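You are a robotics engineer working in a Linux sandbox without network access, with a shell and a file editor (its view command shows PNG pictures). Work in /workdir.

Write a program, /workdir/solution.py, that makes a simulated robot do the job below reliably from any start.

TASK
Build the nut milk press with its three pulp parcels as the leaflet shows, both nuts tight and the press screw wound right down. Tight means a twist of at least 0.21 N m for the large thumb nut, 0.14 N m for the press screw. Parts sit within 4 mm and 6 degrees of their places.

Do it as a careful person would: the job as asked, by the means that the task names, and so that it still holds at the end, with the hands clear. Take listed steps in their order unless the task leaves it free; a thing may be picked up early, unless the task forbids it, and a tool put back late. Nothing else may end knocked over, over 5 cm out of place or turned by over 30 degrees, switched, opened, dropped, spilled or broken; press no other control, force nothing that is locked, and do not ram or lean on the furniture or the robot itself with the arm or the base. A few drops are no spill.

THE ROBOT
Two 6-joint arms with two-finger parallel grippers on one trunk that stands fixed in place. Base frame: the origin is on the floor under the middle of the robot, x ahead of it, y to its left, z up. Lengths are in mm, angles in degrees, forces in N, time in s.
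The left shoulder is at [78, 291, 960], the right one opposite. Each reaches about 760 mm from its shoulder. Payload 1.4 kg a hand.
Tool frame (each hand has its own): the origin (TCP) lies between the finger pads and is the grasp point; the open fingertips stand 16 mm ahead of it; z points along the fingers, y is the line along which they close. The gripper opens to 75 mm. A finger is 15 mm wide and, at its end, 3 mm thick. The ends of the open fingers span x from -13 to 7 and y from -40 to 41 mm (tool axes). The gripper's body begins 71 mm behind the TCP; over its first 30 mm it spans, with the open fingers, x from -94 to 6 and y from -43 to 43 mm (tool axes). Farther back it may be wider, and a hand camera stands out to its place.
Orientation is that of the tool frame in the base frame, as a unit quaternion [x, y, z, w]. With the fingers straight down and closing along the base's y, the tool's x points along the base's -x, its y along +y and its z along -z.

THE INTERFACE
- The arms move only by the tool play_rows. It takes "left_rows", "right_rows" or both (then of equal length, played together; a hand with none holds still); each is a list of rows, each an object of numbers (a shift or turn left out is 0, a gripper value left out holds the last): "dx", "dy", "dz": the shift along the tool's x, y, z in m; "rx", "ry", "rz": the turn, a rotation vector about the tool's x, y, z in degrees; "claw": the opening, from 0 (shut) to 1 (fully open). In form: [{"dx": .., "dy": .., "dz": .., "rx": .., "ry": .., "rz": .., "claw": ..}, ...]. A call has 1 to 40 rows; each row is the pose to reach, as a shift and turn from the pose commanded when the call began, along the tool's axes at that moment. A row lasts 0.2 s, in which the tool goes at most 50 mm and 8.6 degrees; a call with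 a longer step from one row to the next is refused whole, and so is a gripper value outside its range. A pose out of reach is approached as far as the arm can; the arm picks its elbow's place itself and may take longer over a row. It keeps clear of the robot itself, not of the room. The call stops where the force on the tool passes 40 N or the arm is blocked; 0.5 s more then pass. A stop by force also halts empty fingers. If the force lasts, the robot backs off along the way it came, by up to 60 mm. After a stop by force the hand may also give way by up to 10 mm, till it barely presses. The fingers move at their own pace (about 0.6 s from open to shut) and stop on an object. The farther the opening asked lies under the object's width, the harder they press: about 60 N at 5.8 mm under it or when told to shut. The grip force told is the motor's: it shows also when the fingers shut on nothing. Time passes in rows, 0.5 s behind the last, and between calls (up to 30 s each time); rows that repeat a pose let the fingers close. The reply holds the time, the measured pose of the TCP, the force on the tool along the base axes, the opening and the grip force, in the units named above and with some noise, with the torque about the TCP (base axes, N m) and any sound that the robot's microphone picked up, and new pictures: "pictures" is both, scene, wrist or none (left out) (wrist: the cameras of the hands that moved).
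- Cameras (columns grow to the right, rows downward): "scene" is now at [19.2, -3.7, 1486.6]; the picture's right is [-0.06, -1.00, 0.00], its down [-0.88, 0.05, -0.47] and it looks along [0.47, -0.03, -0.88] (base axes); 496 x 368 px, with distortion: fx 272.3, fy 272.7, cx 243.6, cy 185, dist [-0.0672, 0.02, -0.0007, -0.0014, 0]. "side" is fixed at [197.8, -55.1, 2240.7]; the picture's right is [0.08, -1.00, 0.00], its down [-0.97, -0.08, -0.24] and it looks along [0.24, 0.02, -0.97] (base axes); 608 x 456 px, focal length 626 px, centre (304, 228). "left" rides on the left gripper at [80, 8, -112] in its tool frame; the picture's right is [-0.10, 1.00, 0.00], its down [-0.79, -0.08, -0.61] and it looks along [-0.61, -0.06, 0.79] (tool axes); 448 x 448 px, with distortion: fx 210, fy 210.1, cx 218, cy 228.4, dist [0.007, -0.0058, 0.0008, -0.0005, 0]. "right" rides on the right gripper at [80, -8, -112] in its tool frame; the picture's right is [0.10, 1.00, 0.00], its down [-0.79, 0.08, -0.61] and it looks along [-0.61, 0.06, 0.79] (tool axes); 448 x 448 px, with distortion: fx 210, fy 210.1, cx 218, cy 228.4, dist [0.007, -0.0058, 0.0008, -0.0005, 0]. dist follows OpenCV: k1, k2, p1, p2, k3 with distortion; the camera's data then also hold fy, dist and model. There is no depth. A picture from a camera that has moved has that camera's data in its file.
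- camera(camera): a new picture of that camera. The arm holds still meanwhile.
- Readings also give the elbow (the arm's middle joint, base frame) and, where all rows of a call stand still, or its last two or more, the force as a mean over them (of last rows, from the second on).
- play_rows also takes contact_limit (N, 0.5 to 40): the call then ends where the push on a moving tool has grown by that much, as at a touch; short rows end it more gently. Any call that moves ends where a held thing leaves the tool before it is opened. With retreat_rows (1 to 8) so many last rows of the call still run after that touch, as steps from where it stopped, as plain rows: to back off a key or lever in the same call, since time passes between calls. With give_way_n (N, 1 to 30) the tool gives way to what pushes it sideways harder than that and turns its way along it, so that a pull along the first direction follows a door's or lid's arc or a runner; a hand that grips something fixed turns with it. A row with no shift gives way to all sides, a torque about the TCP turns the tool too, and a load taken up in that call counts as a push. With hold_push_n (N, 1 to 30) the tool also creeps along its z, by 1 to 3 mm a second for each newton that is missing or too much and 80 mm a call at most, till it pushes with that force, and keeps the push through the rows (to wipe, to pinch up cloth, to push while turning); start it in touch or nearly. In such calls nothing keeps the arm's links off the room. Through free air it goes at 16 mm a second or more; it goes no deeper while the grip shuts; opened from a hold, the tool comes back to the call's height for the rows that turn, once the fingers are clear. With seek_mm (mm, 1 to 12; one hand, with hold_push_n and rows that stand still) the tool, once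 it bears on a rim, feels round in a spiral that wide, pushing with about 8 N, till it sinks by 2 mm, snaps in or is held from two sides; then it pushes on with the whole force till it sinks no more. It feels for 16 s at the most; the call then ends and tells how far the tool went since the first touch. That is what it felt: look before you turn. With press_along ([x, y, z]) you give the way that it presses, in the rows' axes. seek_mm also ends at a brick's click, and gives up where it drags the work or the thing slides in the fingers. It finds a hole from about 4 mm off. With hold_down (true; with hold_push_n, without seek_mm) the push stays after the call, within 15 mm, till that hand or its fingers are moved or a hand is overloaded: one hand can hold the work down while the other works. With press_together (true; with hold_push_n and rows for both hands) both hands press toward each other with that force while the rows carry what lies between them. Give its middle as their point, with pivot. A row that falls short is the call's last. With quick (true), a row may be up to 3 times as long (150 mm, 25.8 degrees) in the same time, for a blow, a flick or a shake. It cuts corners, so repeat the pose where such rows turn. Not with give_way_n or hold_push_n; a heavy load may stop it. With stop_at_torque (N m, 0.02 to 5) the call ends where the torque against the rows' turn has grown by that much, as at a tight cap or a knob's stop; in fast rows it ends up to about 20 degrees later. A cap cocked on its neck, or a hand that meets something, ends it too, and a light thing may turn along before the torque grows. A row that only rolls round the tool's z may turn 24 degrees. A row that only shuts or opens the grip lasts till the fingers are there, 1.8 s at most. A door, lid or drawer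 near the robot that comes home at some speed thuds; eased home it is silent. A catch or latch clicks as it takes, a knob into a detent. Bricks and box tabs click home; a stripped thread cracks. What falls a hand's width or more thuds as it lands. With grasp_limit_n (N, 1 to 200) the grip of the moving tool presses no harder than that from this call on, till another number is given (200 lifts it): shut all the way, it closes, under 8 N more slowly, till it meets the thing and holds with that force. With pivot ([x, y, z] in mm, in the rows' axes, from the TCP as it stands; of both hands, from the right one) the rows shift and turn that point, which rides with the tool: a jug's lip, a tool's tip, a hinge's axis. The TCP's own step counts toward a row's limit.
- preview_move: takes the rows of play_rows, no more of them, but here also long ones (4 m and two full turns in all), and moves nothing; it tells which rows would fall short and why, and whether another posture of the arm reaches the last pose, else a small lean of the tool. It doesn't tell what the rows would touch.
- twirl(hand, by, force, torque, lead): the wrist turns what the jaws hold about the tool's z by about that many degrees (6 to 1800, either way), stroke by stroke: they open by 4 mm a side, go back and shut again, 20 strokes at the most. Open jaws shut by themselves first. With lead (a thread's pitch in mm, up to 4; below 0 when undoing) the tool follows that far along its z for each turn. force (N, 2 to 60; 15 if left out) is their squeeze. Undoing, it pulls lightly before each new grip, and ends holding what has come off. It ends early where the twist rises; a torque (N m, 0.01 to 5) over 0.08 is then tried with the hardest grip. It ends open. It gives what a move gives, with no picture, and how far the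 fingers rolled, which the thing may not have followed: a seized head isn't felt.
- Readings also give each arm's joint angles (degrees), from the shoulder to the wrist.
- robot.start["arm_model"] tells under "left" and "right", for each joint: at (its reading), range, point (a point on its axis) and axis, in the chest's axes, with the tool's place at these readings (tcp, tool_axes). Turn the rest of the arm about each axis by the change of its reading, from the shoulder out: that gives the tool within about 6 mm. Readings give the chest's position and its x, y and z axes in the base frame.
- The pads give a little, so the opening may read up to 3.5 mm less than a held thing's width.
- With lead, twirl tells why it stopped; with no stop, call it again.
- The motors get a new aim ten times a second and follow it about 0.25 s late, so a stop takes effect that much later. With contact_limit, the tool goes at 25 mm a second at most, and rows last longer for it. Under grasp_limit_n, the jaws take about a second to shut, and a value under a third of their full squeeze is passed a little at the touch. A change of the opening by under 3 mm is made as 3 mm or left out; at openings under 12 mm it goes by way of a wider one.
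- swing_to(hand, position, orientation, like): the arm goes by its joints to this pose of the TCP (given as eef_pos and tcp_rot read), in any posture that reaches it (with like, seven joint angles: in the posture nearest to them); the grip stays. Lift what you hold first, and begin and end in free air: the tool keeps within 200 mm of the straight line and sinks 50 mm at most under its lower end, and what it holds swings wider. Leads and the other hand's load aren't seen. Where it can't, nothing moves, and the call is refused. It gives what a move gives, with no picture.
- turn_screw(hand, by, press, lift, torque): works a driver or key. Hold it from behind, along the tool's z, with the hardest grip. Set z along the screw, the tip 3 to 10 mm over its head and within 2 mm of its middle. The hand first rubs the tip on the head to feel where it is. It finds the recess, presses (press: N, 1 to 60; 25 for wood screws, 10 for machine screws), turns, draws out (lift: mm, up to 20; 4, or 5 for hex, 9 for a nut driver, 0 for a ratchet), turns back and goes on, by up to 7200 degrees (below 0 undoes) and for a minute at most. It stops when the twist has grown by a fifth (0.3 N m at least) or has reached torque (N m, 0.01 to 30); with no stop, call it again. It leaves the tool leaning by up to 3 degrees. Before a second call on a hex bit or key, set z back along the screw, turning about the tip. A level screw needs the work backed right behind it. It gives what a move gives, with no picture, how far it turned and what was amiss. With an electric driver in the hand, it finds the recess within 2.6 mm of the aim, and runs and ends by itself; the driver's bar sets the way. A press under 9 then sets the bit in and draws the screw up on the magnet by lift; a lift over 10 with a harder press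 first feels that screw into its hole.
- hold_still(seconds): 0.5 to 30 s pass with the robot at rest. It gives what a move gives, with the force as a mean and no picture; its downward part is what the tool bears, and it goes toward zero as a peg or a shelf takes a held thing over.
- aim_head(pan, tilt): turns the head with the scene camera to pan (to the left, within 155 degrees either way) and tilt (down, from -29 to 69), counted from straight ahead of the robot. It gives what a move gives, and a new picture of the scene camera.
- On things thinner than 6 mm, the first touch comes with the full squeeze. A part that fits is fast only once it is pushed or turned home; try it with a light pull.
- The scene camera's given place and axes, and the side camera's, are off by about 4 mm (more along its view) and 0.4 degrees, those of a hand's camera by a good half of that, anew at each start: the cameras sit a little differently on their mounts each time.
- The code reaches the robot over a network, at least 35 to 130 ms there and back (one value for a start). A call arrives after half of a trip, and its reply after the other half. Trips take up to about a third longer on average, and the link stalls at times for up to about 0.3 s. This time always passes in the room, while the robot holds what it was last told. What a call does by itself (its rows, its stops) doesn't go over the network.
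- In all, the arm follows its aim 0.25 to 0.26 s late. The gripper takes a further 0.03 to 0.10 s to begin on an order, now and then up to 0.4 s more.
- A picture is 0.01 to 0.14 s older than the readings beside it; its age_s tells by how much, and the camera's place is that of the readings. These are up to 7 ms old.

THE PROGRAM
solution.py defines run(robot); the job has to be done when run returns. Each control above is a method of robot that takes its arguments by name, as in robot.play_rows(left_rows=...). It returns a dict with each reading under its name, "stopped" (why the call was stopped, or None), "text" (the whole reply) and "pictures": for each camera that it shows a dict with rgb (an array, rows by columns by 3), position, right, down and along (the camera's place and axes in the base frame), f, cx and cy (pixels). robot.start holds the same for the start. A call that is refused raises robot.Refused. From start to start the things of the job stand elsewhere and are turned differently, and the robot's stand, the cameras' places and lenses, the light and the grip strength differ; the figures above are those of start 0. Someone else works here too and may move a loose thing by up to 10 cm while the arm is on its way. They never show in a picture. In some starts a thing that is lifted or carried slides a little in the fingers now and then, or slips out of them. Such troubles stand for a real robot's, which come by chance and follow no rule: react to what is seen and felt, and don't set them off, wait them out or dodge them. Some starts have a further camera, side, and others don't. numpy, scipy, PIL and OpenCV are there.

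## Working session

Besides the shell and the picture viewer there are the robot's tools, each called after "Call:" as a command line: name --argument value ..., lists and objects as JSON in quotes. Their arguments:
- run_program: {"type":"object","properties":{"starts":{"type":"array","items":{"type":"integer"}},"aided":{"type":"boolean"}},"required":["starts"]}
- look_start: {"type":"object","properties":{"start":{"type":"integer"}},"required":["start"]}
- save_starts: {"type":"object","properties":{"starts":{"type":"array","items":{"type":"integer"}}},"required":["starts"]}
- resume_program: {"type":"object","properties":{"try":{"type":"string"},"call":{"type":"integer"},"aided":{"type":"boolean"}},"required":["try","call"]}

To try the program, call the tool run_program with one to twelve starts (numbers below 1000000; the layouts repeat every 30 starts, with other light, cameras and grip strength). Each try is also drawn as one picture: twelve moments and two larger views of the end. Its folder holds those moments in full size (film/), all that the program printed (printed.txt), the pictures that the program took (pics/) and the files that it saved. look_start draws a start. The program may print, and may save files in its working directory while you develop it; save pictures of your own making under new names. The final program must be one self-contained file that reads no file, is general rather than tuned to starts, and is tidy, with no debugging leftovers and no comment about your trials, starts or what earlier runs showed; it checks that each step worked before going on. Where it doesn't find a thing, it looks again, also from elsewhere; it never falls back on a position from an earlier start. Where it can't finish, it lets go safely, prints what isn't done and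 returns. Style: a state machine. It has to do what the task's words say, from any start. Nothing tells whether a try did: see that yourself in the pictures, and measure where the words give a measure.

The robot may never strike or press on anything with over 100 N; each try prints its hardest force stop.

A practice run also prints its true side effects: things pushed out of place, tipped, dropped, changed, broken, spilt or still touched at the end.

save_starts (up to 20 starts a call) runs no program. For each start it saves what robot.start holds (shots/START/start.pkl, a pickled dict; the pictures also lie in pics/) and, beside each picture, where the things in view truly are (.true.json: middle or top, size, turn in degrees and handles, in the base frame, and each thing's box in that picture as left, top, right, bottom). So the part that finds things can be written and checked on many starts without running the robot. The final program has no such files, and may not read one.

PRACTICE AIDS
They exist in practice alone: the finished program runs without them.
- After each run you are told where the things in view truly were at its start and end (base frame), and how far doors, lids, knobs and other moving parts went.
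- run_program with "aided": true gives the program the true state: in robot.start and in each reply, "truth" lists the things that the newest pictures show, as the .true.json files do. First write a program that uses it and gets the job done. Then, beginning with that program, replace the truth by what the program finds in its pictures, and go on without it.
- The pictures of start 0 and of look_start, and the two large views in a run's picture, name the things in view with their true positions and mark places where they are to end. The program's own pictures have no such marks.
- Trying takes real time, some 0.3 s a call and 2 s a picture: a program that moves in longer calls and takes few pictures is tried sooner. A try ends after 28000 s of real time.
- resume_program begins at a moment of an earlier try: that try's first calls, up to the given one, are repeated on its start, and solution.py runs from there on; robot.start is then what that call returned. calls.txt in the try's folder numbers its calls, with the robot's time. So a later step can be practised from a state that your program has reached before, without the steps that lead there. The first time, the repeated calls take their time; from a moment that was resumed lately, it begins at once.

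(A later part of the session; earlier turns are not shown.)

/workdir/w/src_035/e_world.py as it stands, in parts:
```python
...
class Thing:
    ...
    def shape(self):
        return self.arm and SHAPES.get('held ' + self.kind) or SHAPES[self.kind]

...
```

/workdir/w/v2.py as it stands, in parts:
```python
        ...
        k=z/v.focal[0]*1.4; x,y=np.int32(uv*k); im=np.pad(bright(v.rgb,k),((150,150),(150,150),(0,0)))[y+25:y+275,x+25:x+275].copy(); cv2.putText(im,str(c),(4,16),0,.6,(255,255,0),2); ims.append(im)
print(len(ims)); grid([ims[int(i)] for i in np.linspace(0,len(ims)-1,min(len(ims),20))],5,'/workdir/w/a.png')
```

Call:
run_program --starts '[174,175,176,177,178,179,180,181,182,183,184,185]'

```text
start 174: the program ran to its end; ended at 2565 s after 1700 calls; force stops 0; side effects: none; picture: runs/035_start174/film.png
truly, at the start (base frame, mm): press base middle [600.0, 100.0, 846.0], turned -85.0 degrees; catch cup middle [425.0, 2.0, 758.0], turned 177.0 degrees; brass sieve middle [354.0, -251.0, 752.0], turned 178.0 degrees; drip pan middle [638.0, -122.0, 748.0], turned -90.0 degrees; short drain rack middle [707.0, -283.0, 745.0], turned -119.0 degrees; pulp parcel middle [501.0, -77.0, 748.0], turned 2.0 degrees; long press rack middle [482.0, 405.0, 744.0], turned -89.0 degrees; pulp parcel middle [502.0, -149.0, 748.0], turned -2.0 degrees; long press rack middle [564.0, 389.0, 744.0], turned 92.0 degrees; pulp parcel middle [584.0, -304.0, 748.0], turned -51.0 degrees; pressing board middle [648.0, 396.0, 748.0], turned -90.0 degrees; red thrust block middle [311.0, 189.0, 748.0], turned -2.0 degrees; green cross bar middle [371.0, 351.0, 747.0], turned 100.0 degrees; steel collar middle [340.0, -44.0, 744.0],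 turned -43.0 degrees; steel collar middle [402.0, -182.0, 744.0], turned -115.0 degrees; large thumb nut middle [522.0, -213.0, 747.0], turned -100.0 degrees
truly, at the end (base frame, mm): press base middle [362.0, 353.0, 846.0], turned -83.0 degrees; catch cup middle [300.0, 346.0, 772.0], turned -69.0 degrees; brass sieve middle [300.0, 346.0, 790.0], turned -39.0 degrees; drip pan middle [370.0, 354.0, 816.0], turned -83.0 degrees; short drain rack middle [387.0, 355.0, 817.0], turned -83.0 degrees; pulp parcel middle [389.0, 355.0, 830.0], turned 96.0 degrees; long press rack middle [390.0, 356.0, 866.0], turned -83.0 degrees; pulp parcel middle [390.0, 355.0, 854.0], turned 96.0 degrees; long press rack middle [390.0, 357.0, 842.0], turned -83.0 degrees; pulp parcel middle [390.0, 356.0, 878.0], turned 96.0 degrees; pressing board middle [390.0, 357.0, 894.0], turned -84.0 degrees; red thrust block middle [389.0, 356.0, 906.0], turned 34.0 degrees; green cross bar middle [389.0, 356.0, 925.0], turned 97.0 degrees; steel collar middle [378.0, 452.0, 936.0], turned 23.0 degrees; steel collar middle [400.0, 260.0, 936.0], turned -48.0 degrees; large thumb nut middle [378.0, 452.0, 947.0], turned 147.0 degrees
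Step 1 done: cup
Trouble: the right arm was stopped: stopped in row 6 (right hand): the held thing left the tool; the commanded pose is now the measured one
Step 2 done: sieve
Step 3 done: pan
Step 4 done: short rack
Step 5 done: parcel
Step 6 done: rack
Step 7 done: parcel
Step 8 done: rack
Step 9 done: parcel
Step 10 done: board
Step 11 done: block
Step 12 done: bar
Step 13 done: collar
Step 14 done: collar
Trouble: the left arm was stopped: stopped in row 6 (left hand): the held thing left the tool; the commanded pose is now the measured one
Step 15 done: nut
Step 16 done: nut
Step 17 done: screw
The press is built.

start 175: the program ran to its end; ended at 2756 s after 1708 calls; force stops 0; side effects: none; picture: runs/035_start175/film.png
truly, at the start (base frame, mm): press base middle [564.0, 200.0, 846.0], turned -90.0 degrees; catch cup middle [416.0, 155.0, 758.0], turned -89.0 degrees; brass sieve middle [716.0, 147.0, 752.0], turned -90.0 degrees; drip pan middle [663.0, -38.0, 748.0], turned -100.0 degrees; short drain rack middle [740.0, -221.0, 745.0], turned -131.0 degrees; pulp parcel middle [397.0, 69.0, 748.0], turned -2.0 degrees; long press rack middle [479.0, 496.0, 744.0], turned -88.0 degrees; pulp parcel middle [490.0, -34.0, 748.0], turned -21.0 degrees; long press rack middle [573.0, 486.0, 744.0], turned -93.0 degrees; pulp parcel middle [503.0, -167.0, 748.0], turned -18.0 degrees; pressing board middle [679.0, 466.0, 748.0], turned -91.0 degrees; red thrust block middle [340.0, 378.0, 748.0], turned 177.0 degrees; green cross bar middle [408.0, 499.0, 747.0], turned -91.0 degrees; steel collar middle [387.0, 304.0, 744.0], turned -55.0 degrees; steel collar middle [350.0, 126.0, 744.0], turned -19.0 degrees; large thumb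 nut middle [383.0, -8.0, 747.0], turned -109.0 degrees
truly, at the end (base frame, mm): press base middle [347.0, 407.0, 846.0], turned -78.0 degrees; catch cup middle [286.0, 393.0, 772.0], turned -47.0 degrees; brass sieve middle [285.0, 393.0, 790.0], turned -63.0 degrees; drip pan middle [355.0, 409.0, 816.0], turned -78.0 degrees; short drain rack middle [374.0, 412.0, 817.0], turned -78.0 degrees; pulp parcel middle [374.0, 411.0, 830.0], turned 102.0 degrees; long press rack middle [374.0, 414.0, 866.0], turned -78.0 degrees; pulp parcel middle [373.0, 412.0, 854.0], turned 102.0 degrees; long press rack middle [375.0, 413.0, 842.0], turned -78.0 degrees; pulp parcel middle [373.0, 412.0, 878.0], turned 102.0 degrees; pressing board middle [374.0, 412.0, 894.0], turned 102.0 degrees; red thrust block middle [372.0, 413.0, 906.0], turned 174.0 degrees; green cross bar middle [373.0, 412.0, 925.0], turned -78.0 degrees; steel collar middle [394.0, 318.0, 936.0], turned -58.0 degrees; steel collar middle [353.0, 507.0, 936.0], turned 113.0 degrees; large thumb nut middle [353.0, 508.0, 947.0], turned 34.0 degrees
Trouble: the left arm was stopped: stopped in row 6 (left hand): the held thing left the tool; the commanded pose is now the measured one
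Trouble: the left arm was stopped: stopped in row 6 (left hand): the held thing left the tool; the commanded pose is now the measured one
Trouble: the bar has been moved
Step 1 done: cup
Step 2 done: sieve
Step 3 done: pan
Step 4 done: short rack
Step 5 done: parcel
Step 6 done: rack
Step 7 done: parcel
Step 8 done: rack
Step 9 done: parcel
Step 10 done: board
Step 11 done: block
Step 12 done: bar
Step 13 done: collar
Step 14 done: collar
Step 15 done: nut
Trouble: the right arm was stopped: stopped in row 6 (right hand): the held thing left the tool; the commanded pose is now the measured one
Step 16 done: nut
Step 17 done: screw
The press is built.

start 176: the program ran to its end; ended at 2603 s after 1683 calls; force stops 0; side effects: none; picture: runs/035_start176/film.png
truly, at the start (base frame, mm): press base middle [555.0, 211.0, 846.0], turned -92.0 degrees; catch cup middle [354.0, 319.0, 758.0], turned 89.0 degrees; brass sieve middle [328.0, -101.0, 752.0], turned 151.0 degrees; drip pan middle [646.0, -24.0, 748.0], turned -87.0 degrees; short drain rack middle [712.0, -202.0, 745.0], turned 42.0 degrees; pulp parcel middle [366.0, 99.0, 748.0], turned 33.0 degrees; long press rack middle [469.0, 506.0, 744.0], turned -96.0 degrees; pulp parcel middle [425.0, -17.0, 748.0], turned 3.0 degrees; long press rack middle [621.0, 582.0, 744.0], turned -87.0 degrees; pulp parcel middle [505.0, -188.0, 748.0], turned 113.0 degrees; pressing board middle [732.0, 460.0, 748.0], turned -84.0 degrees; red thrust block middle [316.0, 499.0, 748.0], turned -96.0 degrees; green cross bar middle [383.0, 487.0, 747.0], turned -94.0 degrees; steel collar middle [474.0, -95.0, 744.0], turned 81.0 degrees; steel collar middle [329.0, 200.0, 744.0], turned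 -71.0 degrees; large thumb nut middle [412.0, -84.0, 747.0], turned -110.0 degrees
truly, at the end (base frame, mm): press base middle [374.0, 401.0, 846.0], turned -74.0 degrees; catch cup middle [314.0, 384.0, 772.0], turned -22.0 degrees; brass sieve middle [313.0, 384.0, 790.0], turned -44.0 degrees; drip pan middle [382.0, 404.0, 816.0], turned -73.0 degrees; short drain rack middle [401.0, 410.0, 817.0], turned 107.0 degrees; pulp parcel middle [401.0, 408.0, 830.0], turned 106.0 degrees; long press rack middle [400.0, 410.0, 842.0], turned 106.0 degrees; pulp parcel middle [401.0, 408.0, 854.0], turned 106.0 degrees; long press rack middle [400.0, 410.0, 866.0], turned -74.0 degrees; pulp parcel middle [400.0, 409.0, 878.0], turned -75.0 degrees; pressing board middle [400.0, 408.0, 894.0], turned -74.0 degrees; red thrust block middle [399.0, 409.0, 906.0], turned -124.0 degrees; green cross bar middle [400.0, 408.0, 925.0], turned -74.0 degrees; steel collar middle [427.0, 316.0, 936.0], turned 126.0 degrees; steel collar middle [373.0, 502.0, 936.0], turned 43.0 degrees; large thumb nut middle [373.0, 502.0, 947.0], turned -74.0 degrees
Step 1 done: cup
Trouble: the left arm was stopped: stopped in row 6 (left hand): the held thing left the tool; the commanded pose is now the measured one
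Step 2 done: sieve
Step 3 done: pan
Step 4 done: short rack
Step 5 done: parcel
Trouble: the left arm was stopped: stopped in row 6 (left hand): the held thing left the tool; the commanded pose is now the measured one
Step 6 done: rack
Step 7 done: parcel
Step 8 done: rack
Step 9 done: parcel
Step 10 done: board
Step 11 done: block
Step 12 done: bar
Trouble: the collar has been moved
Step 13 done: collar
Step 14 done: collar
Step 15 done: nut
Step 16 done: nut
Step 17 done: screw
The press is built.

start 177: the program ran to its end; ended at 2469 s after 1327 calls; force stops 0; side effects: none; picture: runs/035_start177/film.png
truly, at the start (base frame, mm): press base middle [554.0, 151.0, 846.0], turned 92.0 degrees; catch cup middle [613.0, -37.0, 758.0], turned -167.0 degrees; brass sieve middle [390.0, 90.0, 752.0], turned 122.0 degrees; drip pan middle [737.0, -80.0, 748.0], turned -93.0 degrees; short drain rack middle [723.0, -253.0, 745.0], turned 90.0 degrees; pulp parcel middle [488.0, -31.0, 748.0], turned -7.0 degrees; long press rack middle [487.0, 477.0, 744.0], turned -89.0 degrees; pulp parcel middle [470.0, -130.0, 748.0], turned 1.0 degrees; long press rack middle [579.0, 424.0, 744.0], turned -89.0 degrees; pulp parcel middle [491.0, -200.0, 748.0], turned 2.0 degrees; pressing board middle [665.0, 465.0, 748.0], turned 95.0 degrees; red thrust block middle [309.0, 428.0, 748.0], turned -76.0 degrees; green cross bar middle [406.0, 360.0, 747.0], turned -93.0 degrees; steel collar middle [537.0, -326.0, 744.0], turned 28.0 degrees; steel collar middle [332.0, -32.0, 744.0], turned -33.0 degrees; large thumb nut middle [394.0, -55.0, 747.0], turned -104.0 degrees
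truly, at the end (base frame, mm): press base middle [445.0, 356.0, 846.0], turned 99.0 degrees; catch cup middle [505.0, 365.0, 772.0], turned -114.0 degrees; brass sieve middle [506.0, 365.0, 790.0], turned -122.0 degrees; drip pan middle [435.0, 354.0, 816.0], turned 99.0 degrees; short drain rack middle [416.0, 352.0, 817.0], turned 100.0 degrees; pulp parcel middle [419.0, 351.0, 830.0], turned 99.0 degrees; long press rack middle [418.0, 352.0, 871.0], turned 99.0 degrees; pulp parcel middle [418.0, 353.0, 854.0], turned -81.0 degrees; long press rack middle [418.0, 352.0, 842.0], turned -81.0 degrees; pulp parcel middle [375.0, 49.0, 748.0], turned -134.0 degrees; pressing board middle [665.0, 465.0, 748.0], turned 95.0 degrees; red thrust block middle [317.0, 11.0, 748.0], turned -143.0 degrees; green cross bar middle [576.0, 631.0, 747.0], turned -150.0 degrees; steel collar middle [512.0, -322.0, 744.0], turned 15.0 degrees; steel collar middle [332.0, -32.0, 744.0], turned -33.0 degrees; large thumb nut middle [394.0, -55.0, 747.0], turned -104.0 degrees
Trouble: the left arm was stopped: stopped in row 8 (left hand): the arm was blocked (forearm on something outside); the commanded pose is now the measured one
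Trouble: the left arm was stopped: stopped in row 6 (left hand): the held thing left the tool; the commanded pose is now the measured one
Step 1 done: cup
Step 2 done: sieve
Step 3 done: pan
Step 4 done: short rack
Step 5 done: parcel
Step 6 done: rack
Step 7 done: parcel
Step 8 done: rack
Trouble: the left arm was stopped: stopped in row 16 (left hand): the held thing left the tool; the commanded pose is now the measured one
Trouble: no way for the right arm
Trouble: no way for the right arm
Trouble: no way for the right arm
Trouble: no way for the right arm
Trouble: no way for the right arm
Trouble: no way for the right arm
Trouble: no way for the right arm
Trouble: no way for the right arm
Trouble: no way for the right arm
Not done: parcel, board, block, bar, collar, collar, nut, nut, screw

start 178: the program ran to its end; ended at 2409 s after 1551 calls; force stops 0; side effects: none; picture: runs/035_start178/film.png
truly, at the start (base frame, mm): press base middle [510.0, 36.0, 846.0], turned -91.0 degrees; catch cup middle [355.0, 24.0, 758.0], turned -91.0 degrees; brass sieve middle [363.0, -56.0, 752.0], turned -91.0 degrees; drip pan middle [603.0, -211.0, 748.0], turned 26.0 degrees; short drain rack middle [618.0, -387.0, 745.0], turned 134.0 degrees; pulp parcel middle [419.0, -131.0, 748.0], turned 2.0 degrees; long press rack middle [418.0, 331.0, 744.0], turned -94.0 degrees; pulp parcel middle [440.0, -232.0, 748.0], turned -1.0 degrees; long press rack middle [524.0, 334.0, 744.0], turned -76.0 degrees; pulp parcel middle [366.0, -334.0, 748.0], turned 22.0 degrees; pressing board middle [650.0, 348.0, 748.0], turned -93.0 degrees; red thrust block middle [282.0, -33.0, 748.0], turned 155.0 degrees; green cross bar middle [332.0, 369.0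, 747.0], turned 80.0 degrees; steel collar middle [329.0, -176.0, 744.0], turned -59.0 degrees; steel collar middle [470.0, -355.0, 744.0], turned 169.0 degrees; large thumb nut middle [339.0, -252.0, 747.0], turned 131.0 degrees
truly, at the end (base frame, mm): press base middle [397.0, 282.0, 846.0], turned -99.0 degrees; catch cup middle [336.0, 291.0, 772.0], turned -54.0 degrees; brass sieve middle [335.0, 291.0, 790.0], turned 20.0 degrees; drip pan middle [405.0, 280.0, 816.0], turned -99.0 degrees; short drain rack middle [422.0, 278.0, 817.0], turned -99.0 degrees; pulp parcel middle [425.0, 277.0, 830.0], turned -99.0 degrees; long press rack middle [425.0, 277.0, 866.0], turned -99.0 degrees; pulp parcel middle [425.0, 276.0, 854.0], turned -99.0 degrees; long press rack middle [425.0, 278.0, 842.0], turned 81.0 degrees; pulp parcel middle [425.0, 277.0, 878.0], turned -99.0 degrees; pressing board middle [424.0, 277.0, 894.0], turned -99.0 degrees; red thrust block middle [424.0, 278.0, 906.0], turned -154.0 degrees; green cross bar middle [424.0, 277.0, 925.0], turned 81.0 degrees; steel collar middle [439.0, 374.0, 936.0], turned 6.0 degrees; steel collar middle [409.0, 182.0, 936.0], turned -110.0 degrees; large thumb nut middle [440.0, 374.0, 947.0], turned -64.0 degrees
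Step 1 done: cup
Step 2 done: sieve
Step 3 done: pan
Step 4 done: short rack
Step 5 done: parcel
Trouble: the rack has been moved
Step 6 done: rack
Step 7 done: parcel
Step 8 done: rack
Step 9 done: parcel
Step 10 done: board
Step 11 done: block
Step 12 done: bar
Step 13 done: collar
Step 14 done: collar
Step 15 done: nut
Step 16 done: nut
Step 17 done: screw
The press is built.

start 179: the program ran to its end; ended at 2454 s after 1553 calls; force stops 0; side effects: none; picture: runs/035_start179/film.png
truly, at the start (base frame, mm): press base middle [524.0, 150.0, 846.0], turned -88.0 degrees; catch cup middle [279.0, 368.0, 758.0], turned -9.0 degrees; brass sieve middle [286.0, 114.0, 752.0], turned -111.0 degrees; drip pan middle [590.0, -69.0, 748.0], turned -93.0 degrees; short drain rack middle [683.0, -229.0, 745.0], turned -30.0 degrees; pulp parcel middle [442.0, -28.0, 748.0], turned -1.0 degrees; long press rack middle [423.0, 413.0, 744.0], turned -87.0 degrees; pulp parcel middle [440.0, -109.0, 748.0], turned 8.0 degrees; long press rack middle [506.0, 414.0, 744.0], turned -91.0 degrees; pulp parcel middle [509.0, -228.0, 748.0], turned 3.0 degrees; pressing board middle [605.0, 428.0, 748.0], turned -93.0 degrees; red thrust block middle [286.0, 32.0, 748.0], turned 17.0 degrees; green cross bar middle [348.0, 425.0, 747.0], turned -90.0 degrees; steel collar middle [348.0, -158.0, 744.0], turned -37.0 degrees; steel collar middle [582.0, -307.0, 744.0], turned -23.0 degrees; large thumb nut middle [297.0, -28.0, 747.0], turned -110.0 degrees
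truly, at the end (base frame, mm): press base middle [336.0, 442.0, 846.0], turned -72.0 degrees; catch cup middle [276.0, 423.0, 772.0], turned 11.0 degrees; brass sieve middle [275.0, 423.0, 790.0], turned -33.0 degrees; drip pan middle [344.0, 444.0, 816.0], turned -72.0 degrees; short drain rack middle [362.0, 451.0, 817.0], turned 108.0 degrees; pulp parcel middle [363.0, 450.0, 830.0], turned 107.0 degrees; long press rack middle [362.0, 452.0, 866.0], turned -72.0 degrees; pulp parcel middle [363.0, 450.0, 854.0], turned 107.0 degrees; long press rack middle [362.0, 451.0, 842.0], turned -72.0 degrees; pulp parcel middle [362.0, 450.0, 878.0], turned 107.0 degrees; pressing board middle [362.0, 450.0, 894.0], turned -73.0 degrees; red thrust block middle [361.0, 450.0, 906.0], turned 95.0 degrees; green cross bar middle [362.0, 450.0, 925.0], turned -73.0 degrees; steel collar middle [333.0, 542.0, 936.0], turned 70.0 degrees; steel collar middle [391.0, 359.0, 936.0], turned -34.0 degrees; large thumb nut middle [333.0, 543.0, 947.0], turned 56.0 degrees
Step 1 done: cup
Step 2 done: sieve
Step 3 done: pan
Step 4 done: short rack
Step 5 done: parcel
Step 6 done: rack
Step 7 done: parcel
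Step 8 done: rack
Step 9 done: parcel
Step 10 done: board
Step 11 done: block
Step 12 done: bar
Step 13 done: collar
Step 14 done: collar
Step 15 done: nut
Step 16 done: nut
Step 17 done: screw
The press is built.

start 180: the program ran to its end; ended at 2895 s after 1826 calls; force stops 0; side effects: none; picture: runs/035_start180/film.png
truly, at the start (base frame, mm): press base middle [607.0, 54.0, 846.0], turned -89.0 degrees; catch cup middle [434.0, 40.0, 758.0], turned -29.0 degrees; brass sieve middle [458.0, -46.0, 752.0], turned -94.0 degrees; drip pan middle [688.0, -172.0, 748.0], turned -90.0 degrees; short drain rack middle [722.0, -319.0, 745.0], turned 14.0 degrees; pulp parcel middle [481.0, -130.0, 748.0], turned 1.0 degrees; long press rack middle [553.0, 364.0, 744.0], turned -89.0 degrees; pulp parcel middle [536.0, -222.0, 748.0], turned -2.0 degrees; long press rack middle [722.0, 365.0, 744.0], turned -174.0 degrees; pulp parcel middle [563.0, -359.0, 748.0], turned -125.0 degrees; pressing board middle [751.0, 154.0, 748.0], turned -89.0 degrees; red thrust block middle [362.0, 34.0, 748.0], turned -85.0 degrees; green cross bar middle [418.0, 323.0, 747.0], turned 83.0 degrees; steel collar middle [391.0, -342.0, 744.0], turned 87.0 degrees; steel collar middle [374.0, -56.0, 744.0], turned -158.0 degrees; large thumb nut middle [422.0, -210.0, 747.0], turned -61.0 degrees
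truly, at the end (base frame, mm): press base middle [390.0, 343.0, 845.0], turned -88.0 degrees; catch cup middle [328.0, 341.0, 770.0], turned -42.0 degrees; brass sieve middle [327.0, 340.0, 788.0], turned -163.0 degrees; drip pan middle [398.0, 343.0, 816.0], turned -88.0 degrees; short drain rack middle [415.0, 343.0, 816.0], turned 92.0 degrees; pulp parcel middle [417.0, 343.0, 829.0], turned 92.0 degrees; long press rack middle [416.0, 343.0, 865.0], turned -88.0 degrees; pulp parcel middle [416.0, 343.0, 853.0], turned 92.0 degrees; long press rack middle [416.0, 344.0, 841.0], turned -88.0 degrees; pulp parcel middle [416.0, 343.0, 877.0], turned 92.0 degrees; pressing board middle [415.0, 343.0, 893.0], turned 92.0 degrees; red thrust block middle [413.0, 343.0, 905.0], turned -37.0 degrees; green cross bar middle [416.0, 343.0, 924.0], turned 92.0 degrees; steel collar middle [419.0, 247.0, 935.0], turned -179.0 degrees; steel collar middle [413.0, 440.0, 935.0], turned -96.0 degrees; large thumb nut middle [412.0, 440.0, 947.0], turned 39.0 degrees
Trouble: the left arm was stopped: stopped in row 10 (left hand): the arm was blocked; the commanded pose is now the measured one
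Trouble: the left arm was stopped: stopped in row 10 (left hand): the arm was blocked; the commanded pose is now the measured one
Step 1 done: cup
Step 2 done: sieve
Step 3 done: pan
Trouble: the right arm was stopped: stopped in row 6 (right hand): the held thing left the tool; the commanded pose is now the measured one
Step 4 done: short rack
Step 5 done: parcel
Step 6 done: rack
Step 7 done: parcel
Step 8 done: rack
Trouble: the left arm was stopped: stopped in row 6 (left hand): the held thing left the tool; the commanded pose is now the measured one
Step 9 done: parcel
Trouble: the left arm was stopped: stopped in row 6 (left hand): the held thing left the tool; the commanded pose is now the measured one
Trouble: the base is not where it was
Trouble: the left arm was stopped: stopped in row 6 (left hand): the held thing left the tool; the commanded pose is now the measured one
Step 10 done: board
Step 11 done: block
Step 12 done: bar
Step 13 done: collar
Step 14 done: collar
Step 15 done: nut
Step 16 done: nut
Step 17 done: screw
The press is built.

start 181: the program ran to its end; ended at 2451 s after 1628 calls; force stops 0; side effects: none; picture: runs/035_start181/film.png
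truly, at the start (base frame, mm): press base middle [503.0, 109.0, 846.0], turned -92.0 degrees; catch cup middle [275.0, 219.0, 758.0], turned -18.0 degrees; brass sieve middle [289.0, -84.0, 752.0], turned 2.0 degrees; drip pan middle [670.0, -200.0, 748.0], turned 82.0 degrees; short drain rack middle [530.0, -329.0, 745.0], turned 177.0 degrees; pulp parcel middle [413.0, -77.0, 748.0], turned -16.0 degrees; long press rack middle [425.0, 381.0, 744.0], turned -88.0 degrees; pulp parcel middle [485.0, -210.0, 748.0], turned 27.0 degrees; long press rack middle [509.0, 370.0, 744.0], turned -94.0 degrees; pulp parcel middle [357.0, -358.0, 748.0], turned 157.0 degrees; pressing board middle [617.0, 390.0, 748.0], turned -105.0 degrees; red thrust block middle [651.0, 165.0, 748.0], turned -169.0 degrees; green cross bar middle [351.0, 387.0, 747.0], turned -85.0 degrees; steel collar middle [317.0, 37.0, 744.0], turned 44.0 degrees; steel collar middle [269.0, 57.0, 744.0], turned -28.0 degrees; large thumb nut middle [381.0, -197.0, 747.0], turned -89.0 degrees
truly, at the end (base frame, mm): press base middle [374.0, 385.0, 846.0], turned -76.0 degrees; catch cup middle [313.0, 370.0, 772.0], turned 11.0 degrees; brass sieve middle [312.0, 370.0, 790.0], turned 76.0 degrees; drip pan middle [382.0, 387.0, 816.0], turned -76.0 degrees; short drain rack middle [399.0, 392.0, 817.0], turned 104.0 degrees; pulp parcel middle [401.0, 390.0, 830.0], turned 104.0 degrees; long press rack middle [401.0, 391.0, 866.0], turned 104.0 degrees; pulp parcel middle [401.0, 392.0, 854.0], turned 104.0 degrees; long press rack middle [401.0, 392.0, 842.0], turned -76.0 degrees; pulp parcel middle [401.0, 392.0, 878.0], turned 104.0 degrees; pressing board middle [400.0, 392.0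, 894.0], turned -76.0 degrees; red thrust block middle [399.0, 392.0, 906.0], turned -155.0 degrees; green cross bar middle [400.0, 392.0, 925.0], turned -76.0 degrees; steel collar middle [376.0, 485.0, 936.0], turned 177.0 degrees; steel collar middle [423.0, 298.0, 936.0], turned 82.0 degrees; large thumb nut middle [377.0, 486.0, 947.0], turned 94.0 degrees
Trouble: the bar has been moved
Step 1 done: cup
Step 2 done: sieve
Step 3 done: pan
Step 4 done: short rack
Step 5 done: parcel
Step 6 done: rack
Step 7 done: parcel
Step 8 done: rack
Trouble: the parcel does not sit
Step 9 done: parcel
Step 10 done: board
Step 11 done: block
Step 12 done: bar
Step 13 done: collar
Step 14 done: collar
Step 15 done: nut
Step 16 done: nut
Step 17 done: screw
The press is built.

start 182: the program ran to its end; ended at 2124 s after 1399 calls; force stops 0; side effects: none; picture: runs/035_start182/film.png
truly, at the start (base frame, mm): press base middle [437.0, 300.0, 846.0], turned -99.0 degrees; catch cup middle [256.0, 125.0, 758.0], turned 0.0 degrees; brass sieve middle [227.0, 7.0, 752.0], turned -123.0 degrees; drip pan middle [538.0, 78.0, 748.0], turned -90.0 degrees; short drain rack middle [706.0, 18.0, 745.0], turned 17.0 degrees; pulp parcel middle [362.0, 115.0, 748.0], turned 13.0 degrees; long press rack middle [381.0, 622.0, 744.0], turned 93.0 degrees; pulp parcel middle [385.0, 31.0, 748.0], turned 2.0 degrees; long press rack middle [464.0, 566.0, 744.0], turned -90.0 degrees; pulp parcel middle [326.0, -162.0, 748.0], turned -92.0 degrees; pressing board middle [566.0, 580.0, 748.0], turned 86.0 degrees; red thrust block middle [193.0, 517.0, 748.0], turned -39.0 degrees; green cross bar middle [281.0, 640.0, 747.0], turned 95.0 degrees;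 steel collar middle [455.0, -86.0, 744.0], turned 76.0 degrees; steel collar middle [394.0, -63.0, 744.0], turned 132.0 degrees; large thumb nut middle [299.0, -14.0, 747.0], turned -95.0 degrees
truly, at the end (base frame, mm): press base middle [344.0, 163.0, 846.0], turned -115.0 degrees; catch cup middle [287.0, 189.0, 772.0], turned -11.0 degrees; brass sieve middle [286.0, 190.0, 790.0], turned -102.0 degrees; drip pan middle [352.0, 159.0, 816.0], turned -114.0 degrees; short drain rack middle [369.0, 151.0, 817.0], turned 66.0 degrees; pulp parcel middle [370.0, 151.0, 878.0], turned -115.0 degrees; long press rack middle [369.0, 151.0, 842.0], turned -114.0 degrees; pulp parcel middle [369.0, 150.0, 830.0], turned 65.0 degrees; long press rack middle [369.0, 151.0, 866.0], turned -115.0 degrees; pulp parcel middle [369.0, 150.0, 854.0], turned 66.0 degrees; pressing board middle [369.0, 152.0, 894.0], turned 65.0 degrees; red thrust block middle [369.0, 152.0, 906.0], turned -155.0 degrees; green cross bar middle [369.0, 152.0, 925.0], turned -115.0 degrees; steel collar middle [328.0, 64.0, 936.0], turned 81.0 degrees; steel collar middle [409.0, 239.0, 936.0], turned -58.0 degrees; large thumb nut middle [329.0, 63.0, 947.0], turned -11.0 degrees
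Step 1 done: cup
Step 2 done: sieve
Step 3 done: pan
Step 4 done: short rack
Step 5 done: parcel
Trouble: the rack has been moved
Step 6 done: rack
Step 7 done: parcel
Step 8 done: rack
Step 9 done: parcel
Step 10 done: board
Step 11 done: block
Step 12 done: bar
Step 13 done: collar
Step 14 done: collar
Step 15 done: nut
Step 16 done: nut
Step 17 done: screw
The press is built.

start 183: the program ran to its end; ended at 3054 s after 1959 calls; force stops 0; side effects: none; picture: runs/035_start183/film.png
truly, at the start (base frame, mm): press base middle [581.0, 43.0, 846.0], turned -92.0 degrees; catch cup middle [394.0, 10.0, 758.0], turned 37.0 degrees; brass sieve middle [359.0, -137.0, 752.0], turned 86.0 degrees; drip pan middle [638.0, -172.0, 748.0], turned -90.0 degrees; short drain rack middle [432.0, -381.0, 745.0], turned 9.0 degrees; pulp parcel middle [475.0, -132.0, 748.0], turned -6.0 degrees; long press rack middle [474.0, 328.0, 744.0], turned -88.0 degrees; pulp parcel middle [501.0, -211.0, 748.0], turned -1.0 degrees; long press rack middle [561.0, 323.0, 744.0], turned 91.0 degrees; pulp parcel middle [511.0, -295.0, 748.0], turned 1.0 degrees; pressing board middle [661.0, 310.0, 748.0], turned -87.0 degrees; red thrust block middle [337.0, 260.0, 748.0], turned 13.0 degrees; green cross bar middle [398.0, 325.0, 747.0], turned -90.0 degrees; steel collar middle [678.0, -295.0, 744.0], turned -18.0 degrees; steel collar middle [767.0, -211.0, 744.0], turned -88.0 degrees; large thumb nut middle [391.0, -238.0, 747.0], turned -85.0 degrees
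truly, at the end (base frame, mm): press base middle [384.0, 322.0, 846.0], turned -76.0 degrees; catch cup middle [323.0, 307.0, 772.0], turned -46.0 degrees; brass sieve middle [322.0, 307.0, 790.0], turned 37.0 degrees; drip pan middle [392.0, 324.0, 816.0], turned -76.0 degrees; short drain rack middle [408.0, 329.0, 817.0], turned 104.0 degrees; pulp parcel middle [412.0, 328.0, 830.0], turned -76.0 degrees; long press rack middle [411.0, 329.0, 866.0], turned 104.0 degrees; pulp parcel middle [412.0, 329.0, 854.0], turned 104.0 degrees; long press rack middle [412.0, 330.0, 842.0], turned 104.0 degrees; pulp parcel middle [412.0, 328.0, 878.0], turned 104.0 degrees; pressing board middle [411.0, 329.0, 894.0], turned -76.0 degrees; red thrust block middle [411.0, 329.0, 906.0], turned 19.0 degrees; green cross bar middle [410.0, 328.0, 925.0], turned 104.0 degrees; steel collar middle [387.0, 422.0, 936.0], turned 83.0 degrees; steel collar middle [433.0, 235.0, 936.0], turned -68.0 degrees; large thumb nut middle [387.0, 423.0, 947.0], turned 69.0 degrees
Trouble: the cup does not go in
Step 1 done: cup
Step 2 done: sieve
Trouble: the fingers do not get down beside the pan
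Trouble: the pan does not sit
Step 3 done: pan
Step 4 done: short rack
Step 5 done: parcel
Step 6 done: rack
Step 7 done: parcel
Step 8 done: rack
Step 9 done: parcel
Step 10 done: board
Step 11 done: block
Step 12 done: bar
Step 13 done: collar
Trouble: the collar has been moved
Step 14 done: collar
Step 15 done: nut
Step 16 done: nut
Step 17 done: screw
The press is built.

start 184: the program ran to its end; ended at 2333 s after 1601 calls; force stops 0; side effects: none; picture: runs/035_start184/film.png
truly, at the start (base frame, mm): press base middle [493.0, 151.0, 846.0], turned -93.0 degrees; catch cup middle [344.0, 125.0, 758.0], turned 2.0 degrees; brass sieve middle [294.0, 27.0, 752.0], turned -146.0 degrees; drip pan middle [580.0, -71.0, 748.0], turned -86.0 degrees; short drain rack middle [683.0, -238.0, 745.0], turned 138.0 degrees; pulp parcel middle [432.0, -36.0, 748.0], turned -10.0 degrees; long press rack middle [419.0, 421.0, 744.0], turned -90.0 degrees; pulp parcel middle [426.0, -115.0, 748.0], turned 3.0 degrees; long press rack middle [531.0, 446.0, 744.0], turned -91.0 degrees; pulp parcel middle [399.0, -291.0, 748.0], turned 9.0 degrees; pressing board middle [664.0, 486.0, 748.0], turned -114.0 degrees; red thrust block middle [281.0, 291.0, 748.0], turned 112.0 degrees; green cross bar middle [345.0, 474.0, 747.0], turned -96.0 degrees; steel collar middle [352.0, 252.0, 744.0], turned 135.0 degrees; steel collar middle [534.0, -217.0, 744.0], turned -104.0 degrees; large thumb nut middle [443.0, -198.0, 747.0], turned -113.0 degrees
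truly, at the end (base frame, mm): press base middle [394.0, 375.0, 846.0], turned -70.0 degrees; catch cup middle [335.0, 354.0, 772.0], turned 52.0 degrees; brass sieve middle [333.0, 354.0, 790.0], turned -98.0 degrees; drip pan middle [402.0, 378.0, 816.0], turned -70.0 degrees; short drain rack middle [418.0, 385.0, 817.0], turned -70.0 degrees; pulp parcel middle [420.0, 385.0, 830.0], turned 110.0 degrees; long press rack middle [419.0, 384.0, 866.0], turned -70.0 degrees; pulp parcel middle [420.0, 385.0, 854.0], turned 110.0 degrees; long press rack middle [420.0, 384.0, 842.0], turned -70.0 degrees; pulp parcel middle [420.0, 385.0, 878.0], turned 110.0 degrees; pressing board middle [419.0, 385.0, 894.0], turned 110.0 degrees; red thrust block middle [418.0, 384.0, 906.0], turned 163.0 degrees; green cross bar middle [419.0, 385.0, 925.0], turned 110.0 degrees; steel collar middle [386.0, 475.0, 936.0], turned -167.0 degrees; steel collar middle [452.0, 294.0, 936.0], turned -107.0 degrees; large thumb nut middle [453.0, 294.0, 947.0], turned 40.0 degrees
Step 1 done: cup
Step 2 done: sieve
Trouble: the pan does not sit
Step 3 done: pan
Step 4 done: short rack
Step 5 done: parcel
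Step 6 done: rack
Step 7 done: parcel
Step 8 done: rack
Step 9 done: parcel
Step 10 done: board
Step 11 done: block
Step 12 done: bar
Step 13 done: collar
Step 14 done: collar
Step 15 done: nut
Step 16 done: nut
Step 17 done: screw
The press is built.

start 185: the program ran to its end; ended at 2470 s after 1601 calls; force stops 0; side effects: none; picture: runs/035_start185/film.png
truly, at the start (base frame, mm): press base middle [531.0, 159.0, 846.0], turned -93.0 degrees; catch cup middle [280.0, 204.0, 758.0], turned -21.0 degrees; brass sieve middle [347.0, 98.0, 752.0], turned 59.0 degrees; drip pan middle [594.0, -62.0, 748.0], turned -97.0 degrees; short drain rack middle [736.0, -178.0, 745.0], turned -71.0 degrees; pulp parcel middle [450.0, -16.0, 748.0], turned -6.0 degrees; long press rack middle [431.0, 414.0, 744.0], turned -94.0 degrees; pulp parcel middle [429.0, -128.0, 748.0], turned -4.0 degrees; long press rack middle [521.0, 422.0, 744.0], turned -91.0 degrees; pulp parcel middle [454.0, -262.0, 748.0], turned -30.0 degrees; pressing board middle [597.0, 434.0, 748.0], turned -91.0 degrees; red thrust block middle [277.0, -45.0, 748.0], turned -72.0 degrees; green cross bar middle [311.0, 398.0, 747.0], turned -103.0 degrees; steel collar middle [352.0, 26.0, 744.0], turned 62.0 degrees; steel collar middle [359.0, -22.0, 744.0], turned 120.0 degrees; large thumb nut middle [296.0, -163.0, 747.0], turned -82.0 degrees
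truly, at the end (base frame, mm): press base middle [342.0, 380.0, 846.0], turned -76.0 degrees; catch cup middle [281.0, 365.0, 772.0], turned 24.0 degrees; brass sieve middle [281.0, 364.0, 790.0], turned 103.0 degrees; drip pan middle [350.0, 382.0, 816.0], turned -75.0 degrees; short drain rack middle [367.0, 387.0, 817.0], turned 104.0 degrees; pulp parcel middle [369.0, 387.0, 830.0], turned 104.0 degrees; long press rack middle [370.0, 387.0, 866.0], turned 104.0 degrees; pulp parcel middle [369.0, 388.0, 854.0], turned 104.0 degrees; long press rack middle [370.0, 388.0, 842.0], turned -76.0 degrees; pulp parcel middle [368.0, 388.0, 878.0], turned 104.0 degrees; pressing board middle [369.0, 388.0, 894.0], turned -76.0 degrees; red thrust block middle [368.0, 387.0, 906.0], turned 3.0 degrees; green cross bar middle [369.0, 386.0, 925.0], turned -76.0 degrees; steel collar middle [344.0, 481.0, 936.0], turned -145.0 degrees; steel collar middle [392.0, 294.0, 936.0], turned 150.0 degrees; large thumb nut middle [344.0, 481.0, 947.0], turned 91.0 degrees
Step 1 done: cup
Step 2 done: sieve
Step 3 done: pan
Step 4 done: short rack
Step 5 done: parcel
Step 6 done: rack
Step 7 done: parcel
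Step 8 done: rack
Step 9 done: parcel
Trouble: no way for the left arm
Step 10 done: board
Step 11 done: block
Step 12 done: bar
Step 13 done: collar
Step 14 done: collar
Step 15 done: nut
Step 16 done: nut
Step 17 done: screw
The press is built.
```

```bash
cd /workdir; ls runs/035_start177 | head; ls runs/035_start177/pics | tail -40 | tr '\n' ' '; echo; head -3 runs/035_start177/calls.txt | cut -c1-200; grep -n -i "stop" runs/035_start177/calls.txt | cut -c1-200 | head; ls runs/035_start177/film
```

```text
calls.txt
film
film.png
pics
printed.txt
solution.py
900_left.json 900_left.png 904_left.json 904_left.png 907_left.json 907_left.png 912_left.json 912_left.png 915_left.json 915_left.png 922_left.json 922_left.png 926_left.json 926_left.png 935_left.json 935_left.png 939_left.json 939_left.png 942_left.json 942_left.png 945_left.json 945_left.png 948_left.json 948_left.png 951_left.json 951_left.png 961_left.json 961_left.png 965_left.json 965_left.png 968_left.json 968_left.png 975_left.json 975_left.png 981_right.json 981_right.png 992_right.json 992_right.png 996_right.json 996_right.png 
1 0.9 s swing_to
2 1.9 s swing_to
3 2.7 s swing_to
00_0s.png
01_167s.png
02_513s.png
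03_783s.png
04_1387s.png
05_1665s.png
06_1888s.png
07_2126s.png
08_2358s.png
09_2400s.png
10_2437s.png
11_2469s.png
```

View /workdir/runs/035_start177/film.png

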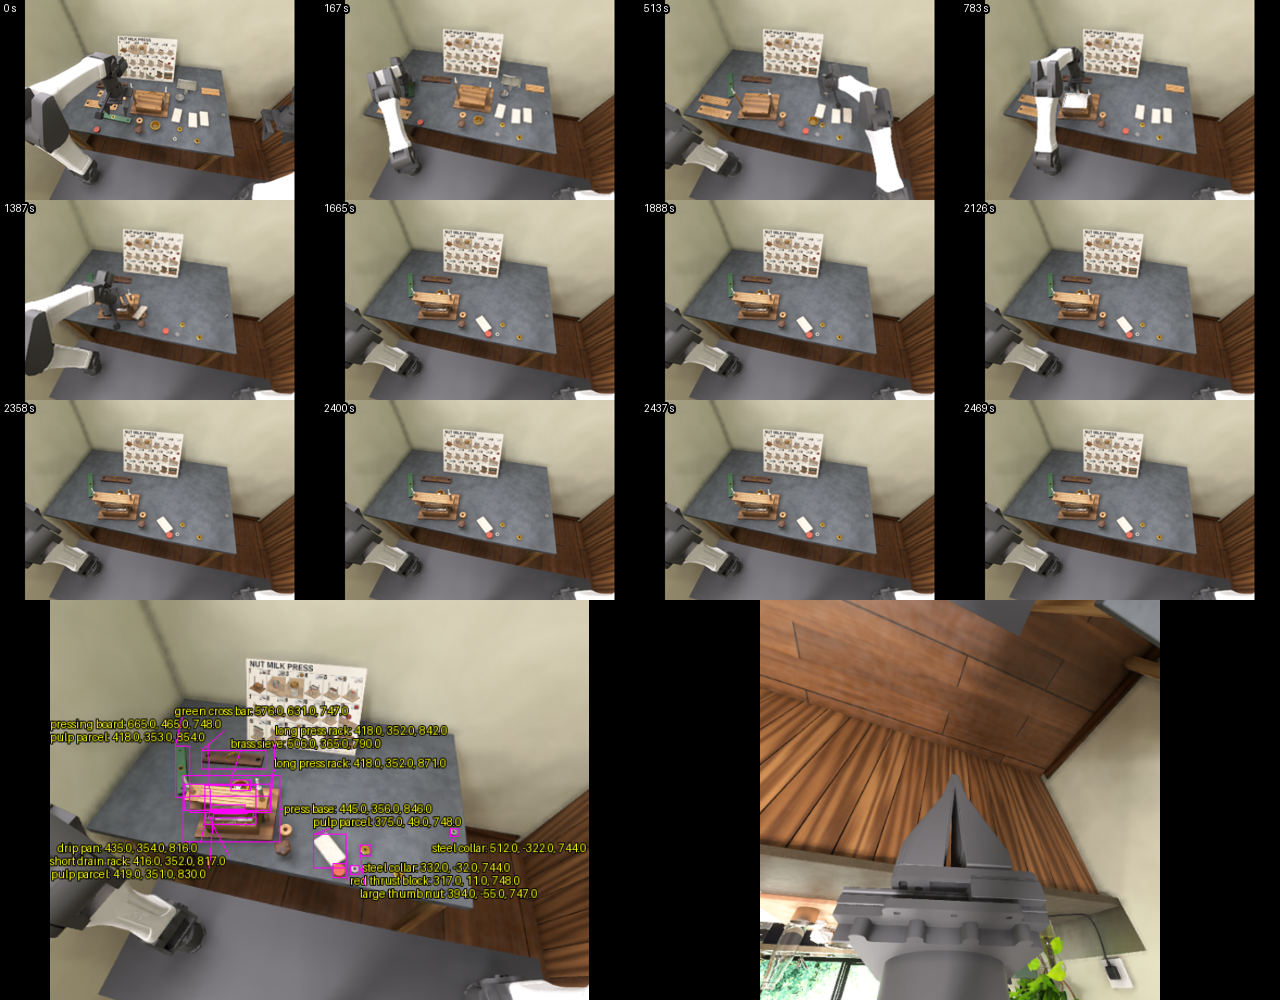

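```bash
cd /workdir; awk '$2>1330 && $2<1720' runs/035_start177/calls.txt | awk '{printf "%s:%s:%s ", $1,int($2),substr($4,1,4)}' | cut -c1-1700; echo; ls runs/035_start177/pics/*.png | xargs -n1 basename | sort -n | awk -F_ '$1>955' | tr '\n' ' ' | sed 's/.png//g'
```

```text
930:1330:play 931:1331:play 932:1332:play 933:1333:play 934:1333:came 935:1334:swin 936:1337:play 937:1338:play 938:1338:came 939:1340:play 940:1342:play 941:1343:play 942:1344:play 943:1345:play 944:1346:play 945:1348:play 946:1348:came 947:1349:swin 948:1355:play 949:1356:swin 950:1362:play 951:1362:came 952:1365:play 953:1367:play 954:1367:play 955:1370:play 956:1370:play 957:1372:play 958:1373:play 959:1373:came 960:1374:swin 961:1380:play 962:1381:play 963:1382:play 964:1383:swin 965:1386:play 966:1386:came 967:1387:swin 968:1391:play 969:1391:came 970:1396:play 971:1397:play 972:1398:swin 973:1403:play 974:1404:aim_ 975:1415:play 976:1415:play 977:1416:swin 978:1424:play 979:1424:came 980:1426:play 981:1431:play 982:1431:play 983:1433:play 984:1434:swin 985:1441:play 986:1442:aim_ 987:1452:play 988:1452:play 989:1453:swin 990:1461:play 991:1461:came 992:1463:play 993:1468:play 994:1469:play 995:1471:play 996:1472:swin 997:1478:play 998:1479:aim_ 999:1490:play 1000:1490:play 1001:1491:swin 1002:1499:play 1003:1499:came 1004:1501:play 1005:1505:play 1006:1506:play 1007:1508:play 1008:1509:swin 1009:1515:play 1010:1516:aim_ 1011:1527:play 1012:1527:play 1013:1528:swin 1014:1536:play 1015:1536:came 1016:1538:play 1017:1542:play 1018:1543:play 1019:1545:play 1020:1546:swin 1021:1552:play 1022:1553:aim_ 1023:1564:play 1024:1565:play 1025:1565:swin 1026:1573:play 1027:1573:came 1028:1575:play 1029:1579:play 1030:1580:play 1031:1582:play 1032:1583:swin 1033:1589:play 1034:1590:aim_ 1035:1600:play 1036:1601:play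 1037:1602:swin 1038:1609:play 1039:1609:came 1040:1612:play 1041:1616:play 1042:1617:play 1043:1618:play 1044:1619:swin 1045:1626:play 1046:1627:aim_ 1047:1637:play 

961_left 965_left 968_left 975_left 981_right 992_right 996_right 1004_right 1009_left 1017_left 1025_left 1028_left 1033_scene 1038_right 1045_scene 1050_right 1057_scene 1062_right 1069_scene 1074_right 1081_scene 1086_right 1093_scene 1098_right 1105_scene 1110_right 1117_scene 1122_right 1129_scene 1134_right 1141_scene 1146_right 1153_scene 1158_right 1165_scene 1170_right 1177_scene 1182_right 1189_scene 1194_right 1201_scene 1206_right 1213_scene 1218_right 1225_scene 1230_right 1237_scene 1242_right 1249_scene 1254_right 1261_scene 1266_right 1273_scene 1278_right 1285_scene 1290_right 1297_scene 1302_right 1309_scene 1314_right 1321_scene 1326_right 1333_scene 1339_scene 1345_scene 1351_scene 1357_scene 1363_scene 1369_scene 1375_scene 1381_scene 
```

```bash
cd /workdir; cat > w/pics.py <<'EOF'
import sys,glob,cv2,numpy as np
d='/workdir/runs/'+sys.argv[1]+'/pics/'; ims=[]
for n in sys.argv[2:]:
    im=cv2.imread(glob.glob(d+'%03d_*.png'%int(n))[0]); s=330/im.shape[0]; im=cv2.resize(im,None,fx=s,fy=s,interpolation=cv2.INTER_AREA); w=im.shape[1]; im=np.ascontiguousarray(im[:,(w-330)//2:(w-330)//2+330])
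    cv2.putText(im,n,(4,16),0,.6,(0,255,255),2); ims.append(im)
while len(ims)%4: ims.append(ims[0]*0)
cv2.imwrite('/workdir/w/a.png',np.vstack([np.hstack(ims[i:i+4]) for i in range(0,len(ims),4)]))
EOF
python w/pics.py 035_start177 968 975 1017 1025 1028 1033 1038 1050; sed -n '/^def choose_drag/,/^def choose_move/p' src/i_haul.py
```

```text
def choose_drag(world, arms, thing):
    """How to draw a far part nearer: the arm, its pose, the shift, the part's poses on the way, and what they meet."""
    obstacles, sweep, found = Obstacles(world, [thing]), Sweep(world, thing, 6), []
    for arm in arms:
        outward = inv(thing.T)[:3, :3] @ rot('z', bearing(thing.T[:3, 3] - arm.root))[:, 0]
        for pin, past, price in hook_points(thing.shape, outward):
            point = apply(thing.T, pin)
            hook = choose_hook(arm, obstacles, point, past)
            for veer in (0, -20, 20, -40, 40) if hook is not None else ():
                for far in (50, 85, 120):
                    shift = rot('z', bearing(arm.root - point) + veer)[:, 0] * far
                    poses = [thing.T] + dragged(thing.T, complex(*pin[:2]), complex(*shift[:2]), 0, 0.3 * np.hypot(*thing.shape.size[:2]))
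                    blocking, end = sweep.touched(poses), arm.solve(shifted(hook, shift))
                    if end is not None and obstacles.allow(arm, end, 0):
                        cost = price + (180 - tilt_of(hook)) / 4 + abs(veer) / 8 - far / 30 + 14 * len(blocking) + strain(arm.solve(hook)) / 4
                        found.append((cost, arm, hook, shift, poses, list(blocking)))
    found = sorted(found, key=lambda each: each[0])[:30]
    return min(found, key=lambda each: each[0] - 10 * takeable(arms, obstacles, thing.kind, each[4][-1]))[1:] if found else None


def choose_move(world, arms, thing, wanted, kept=()):
```

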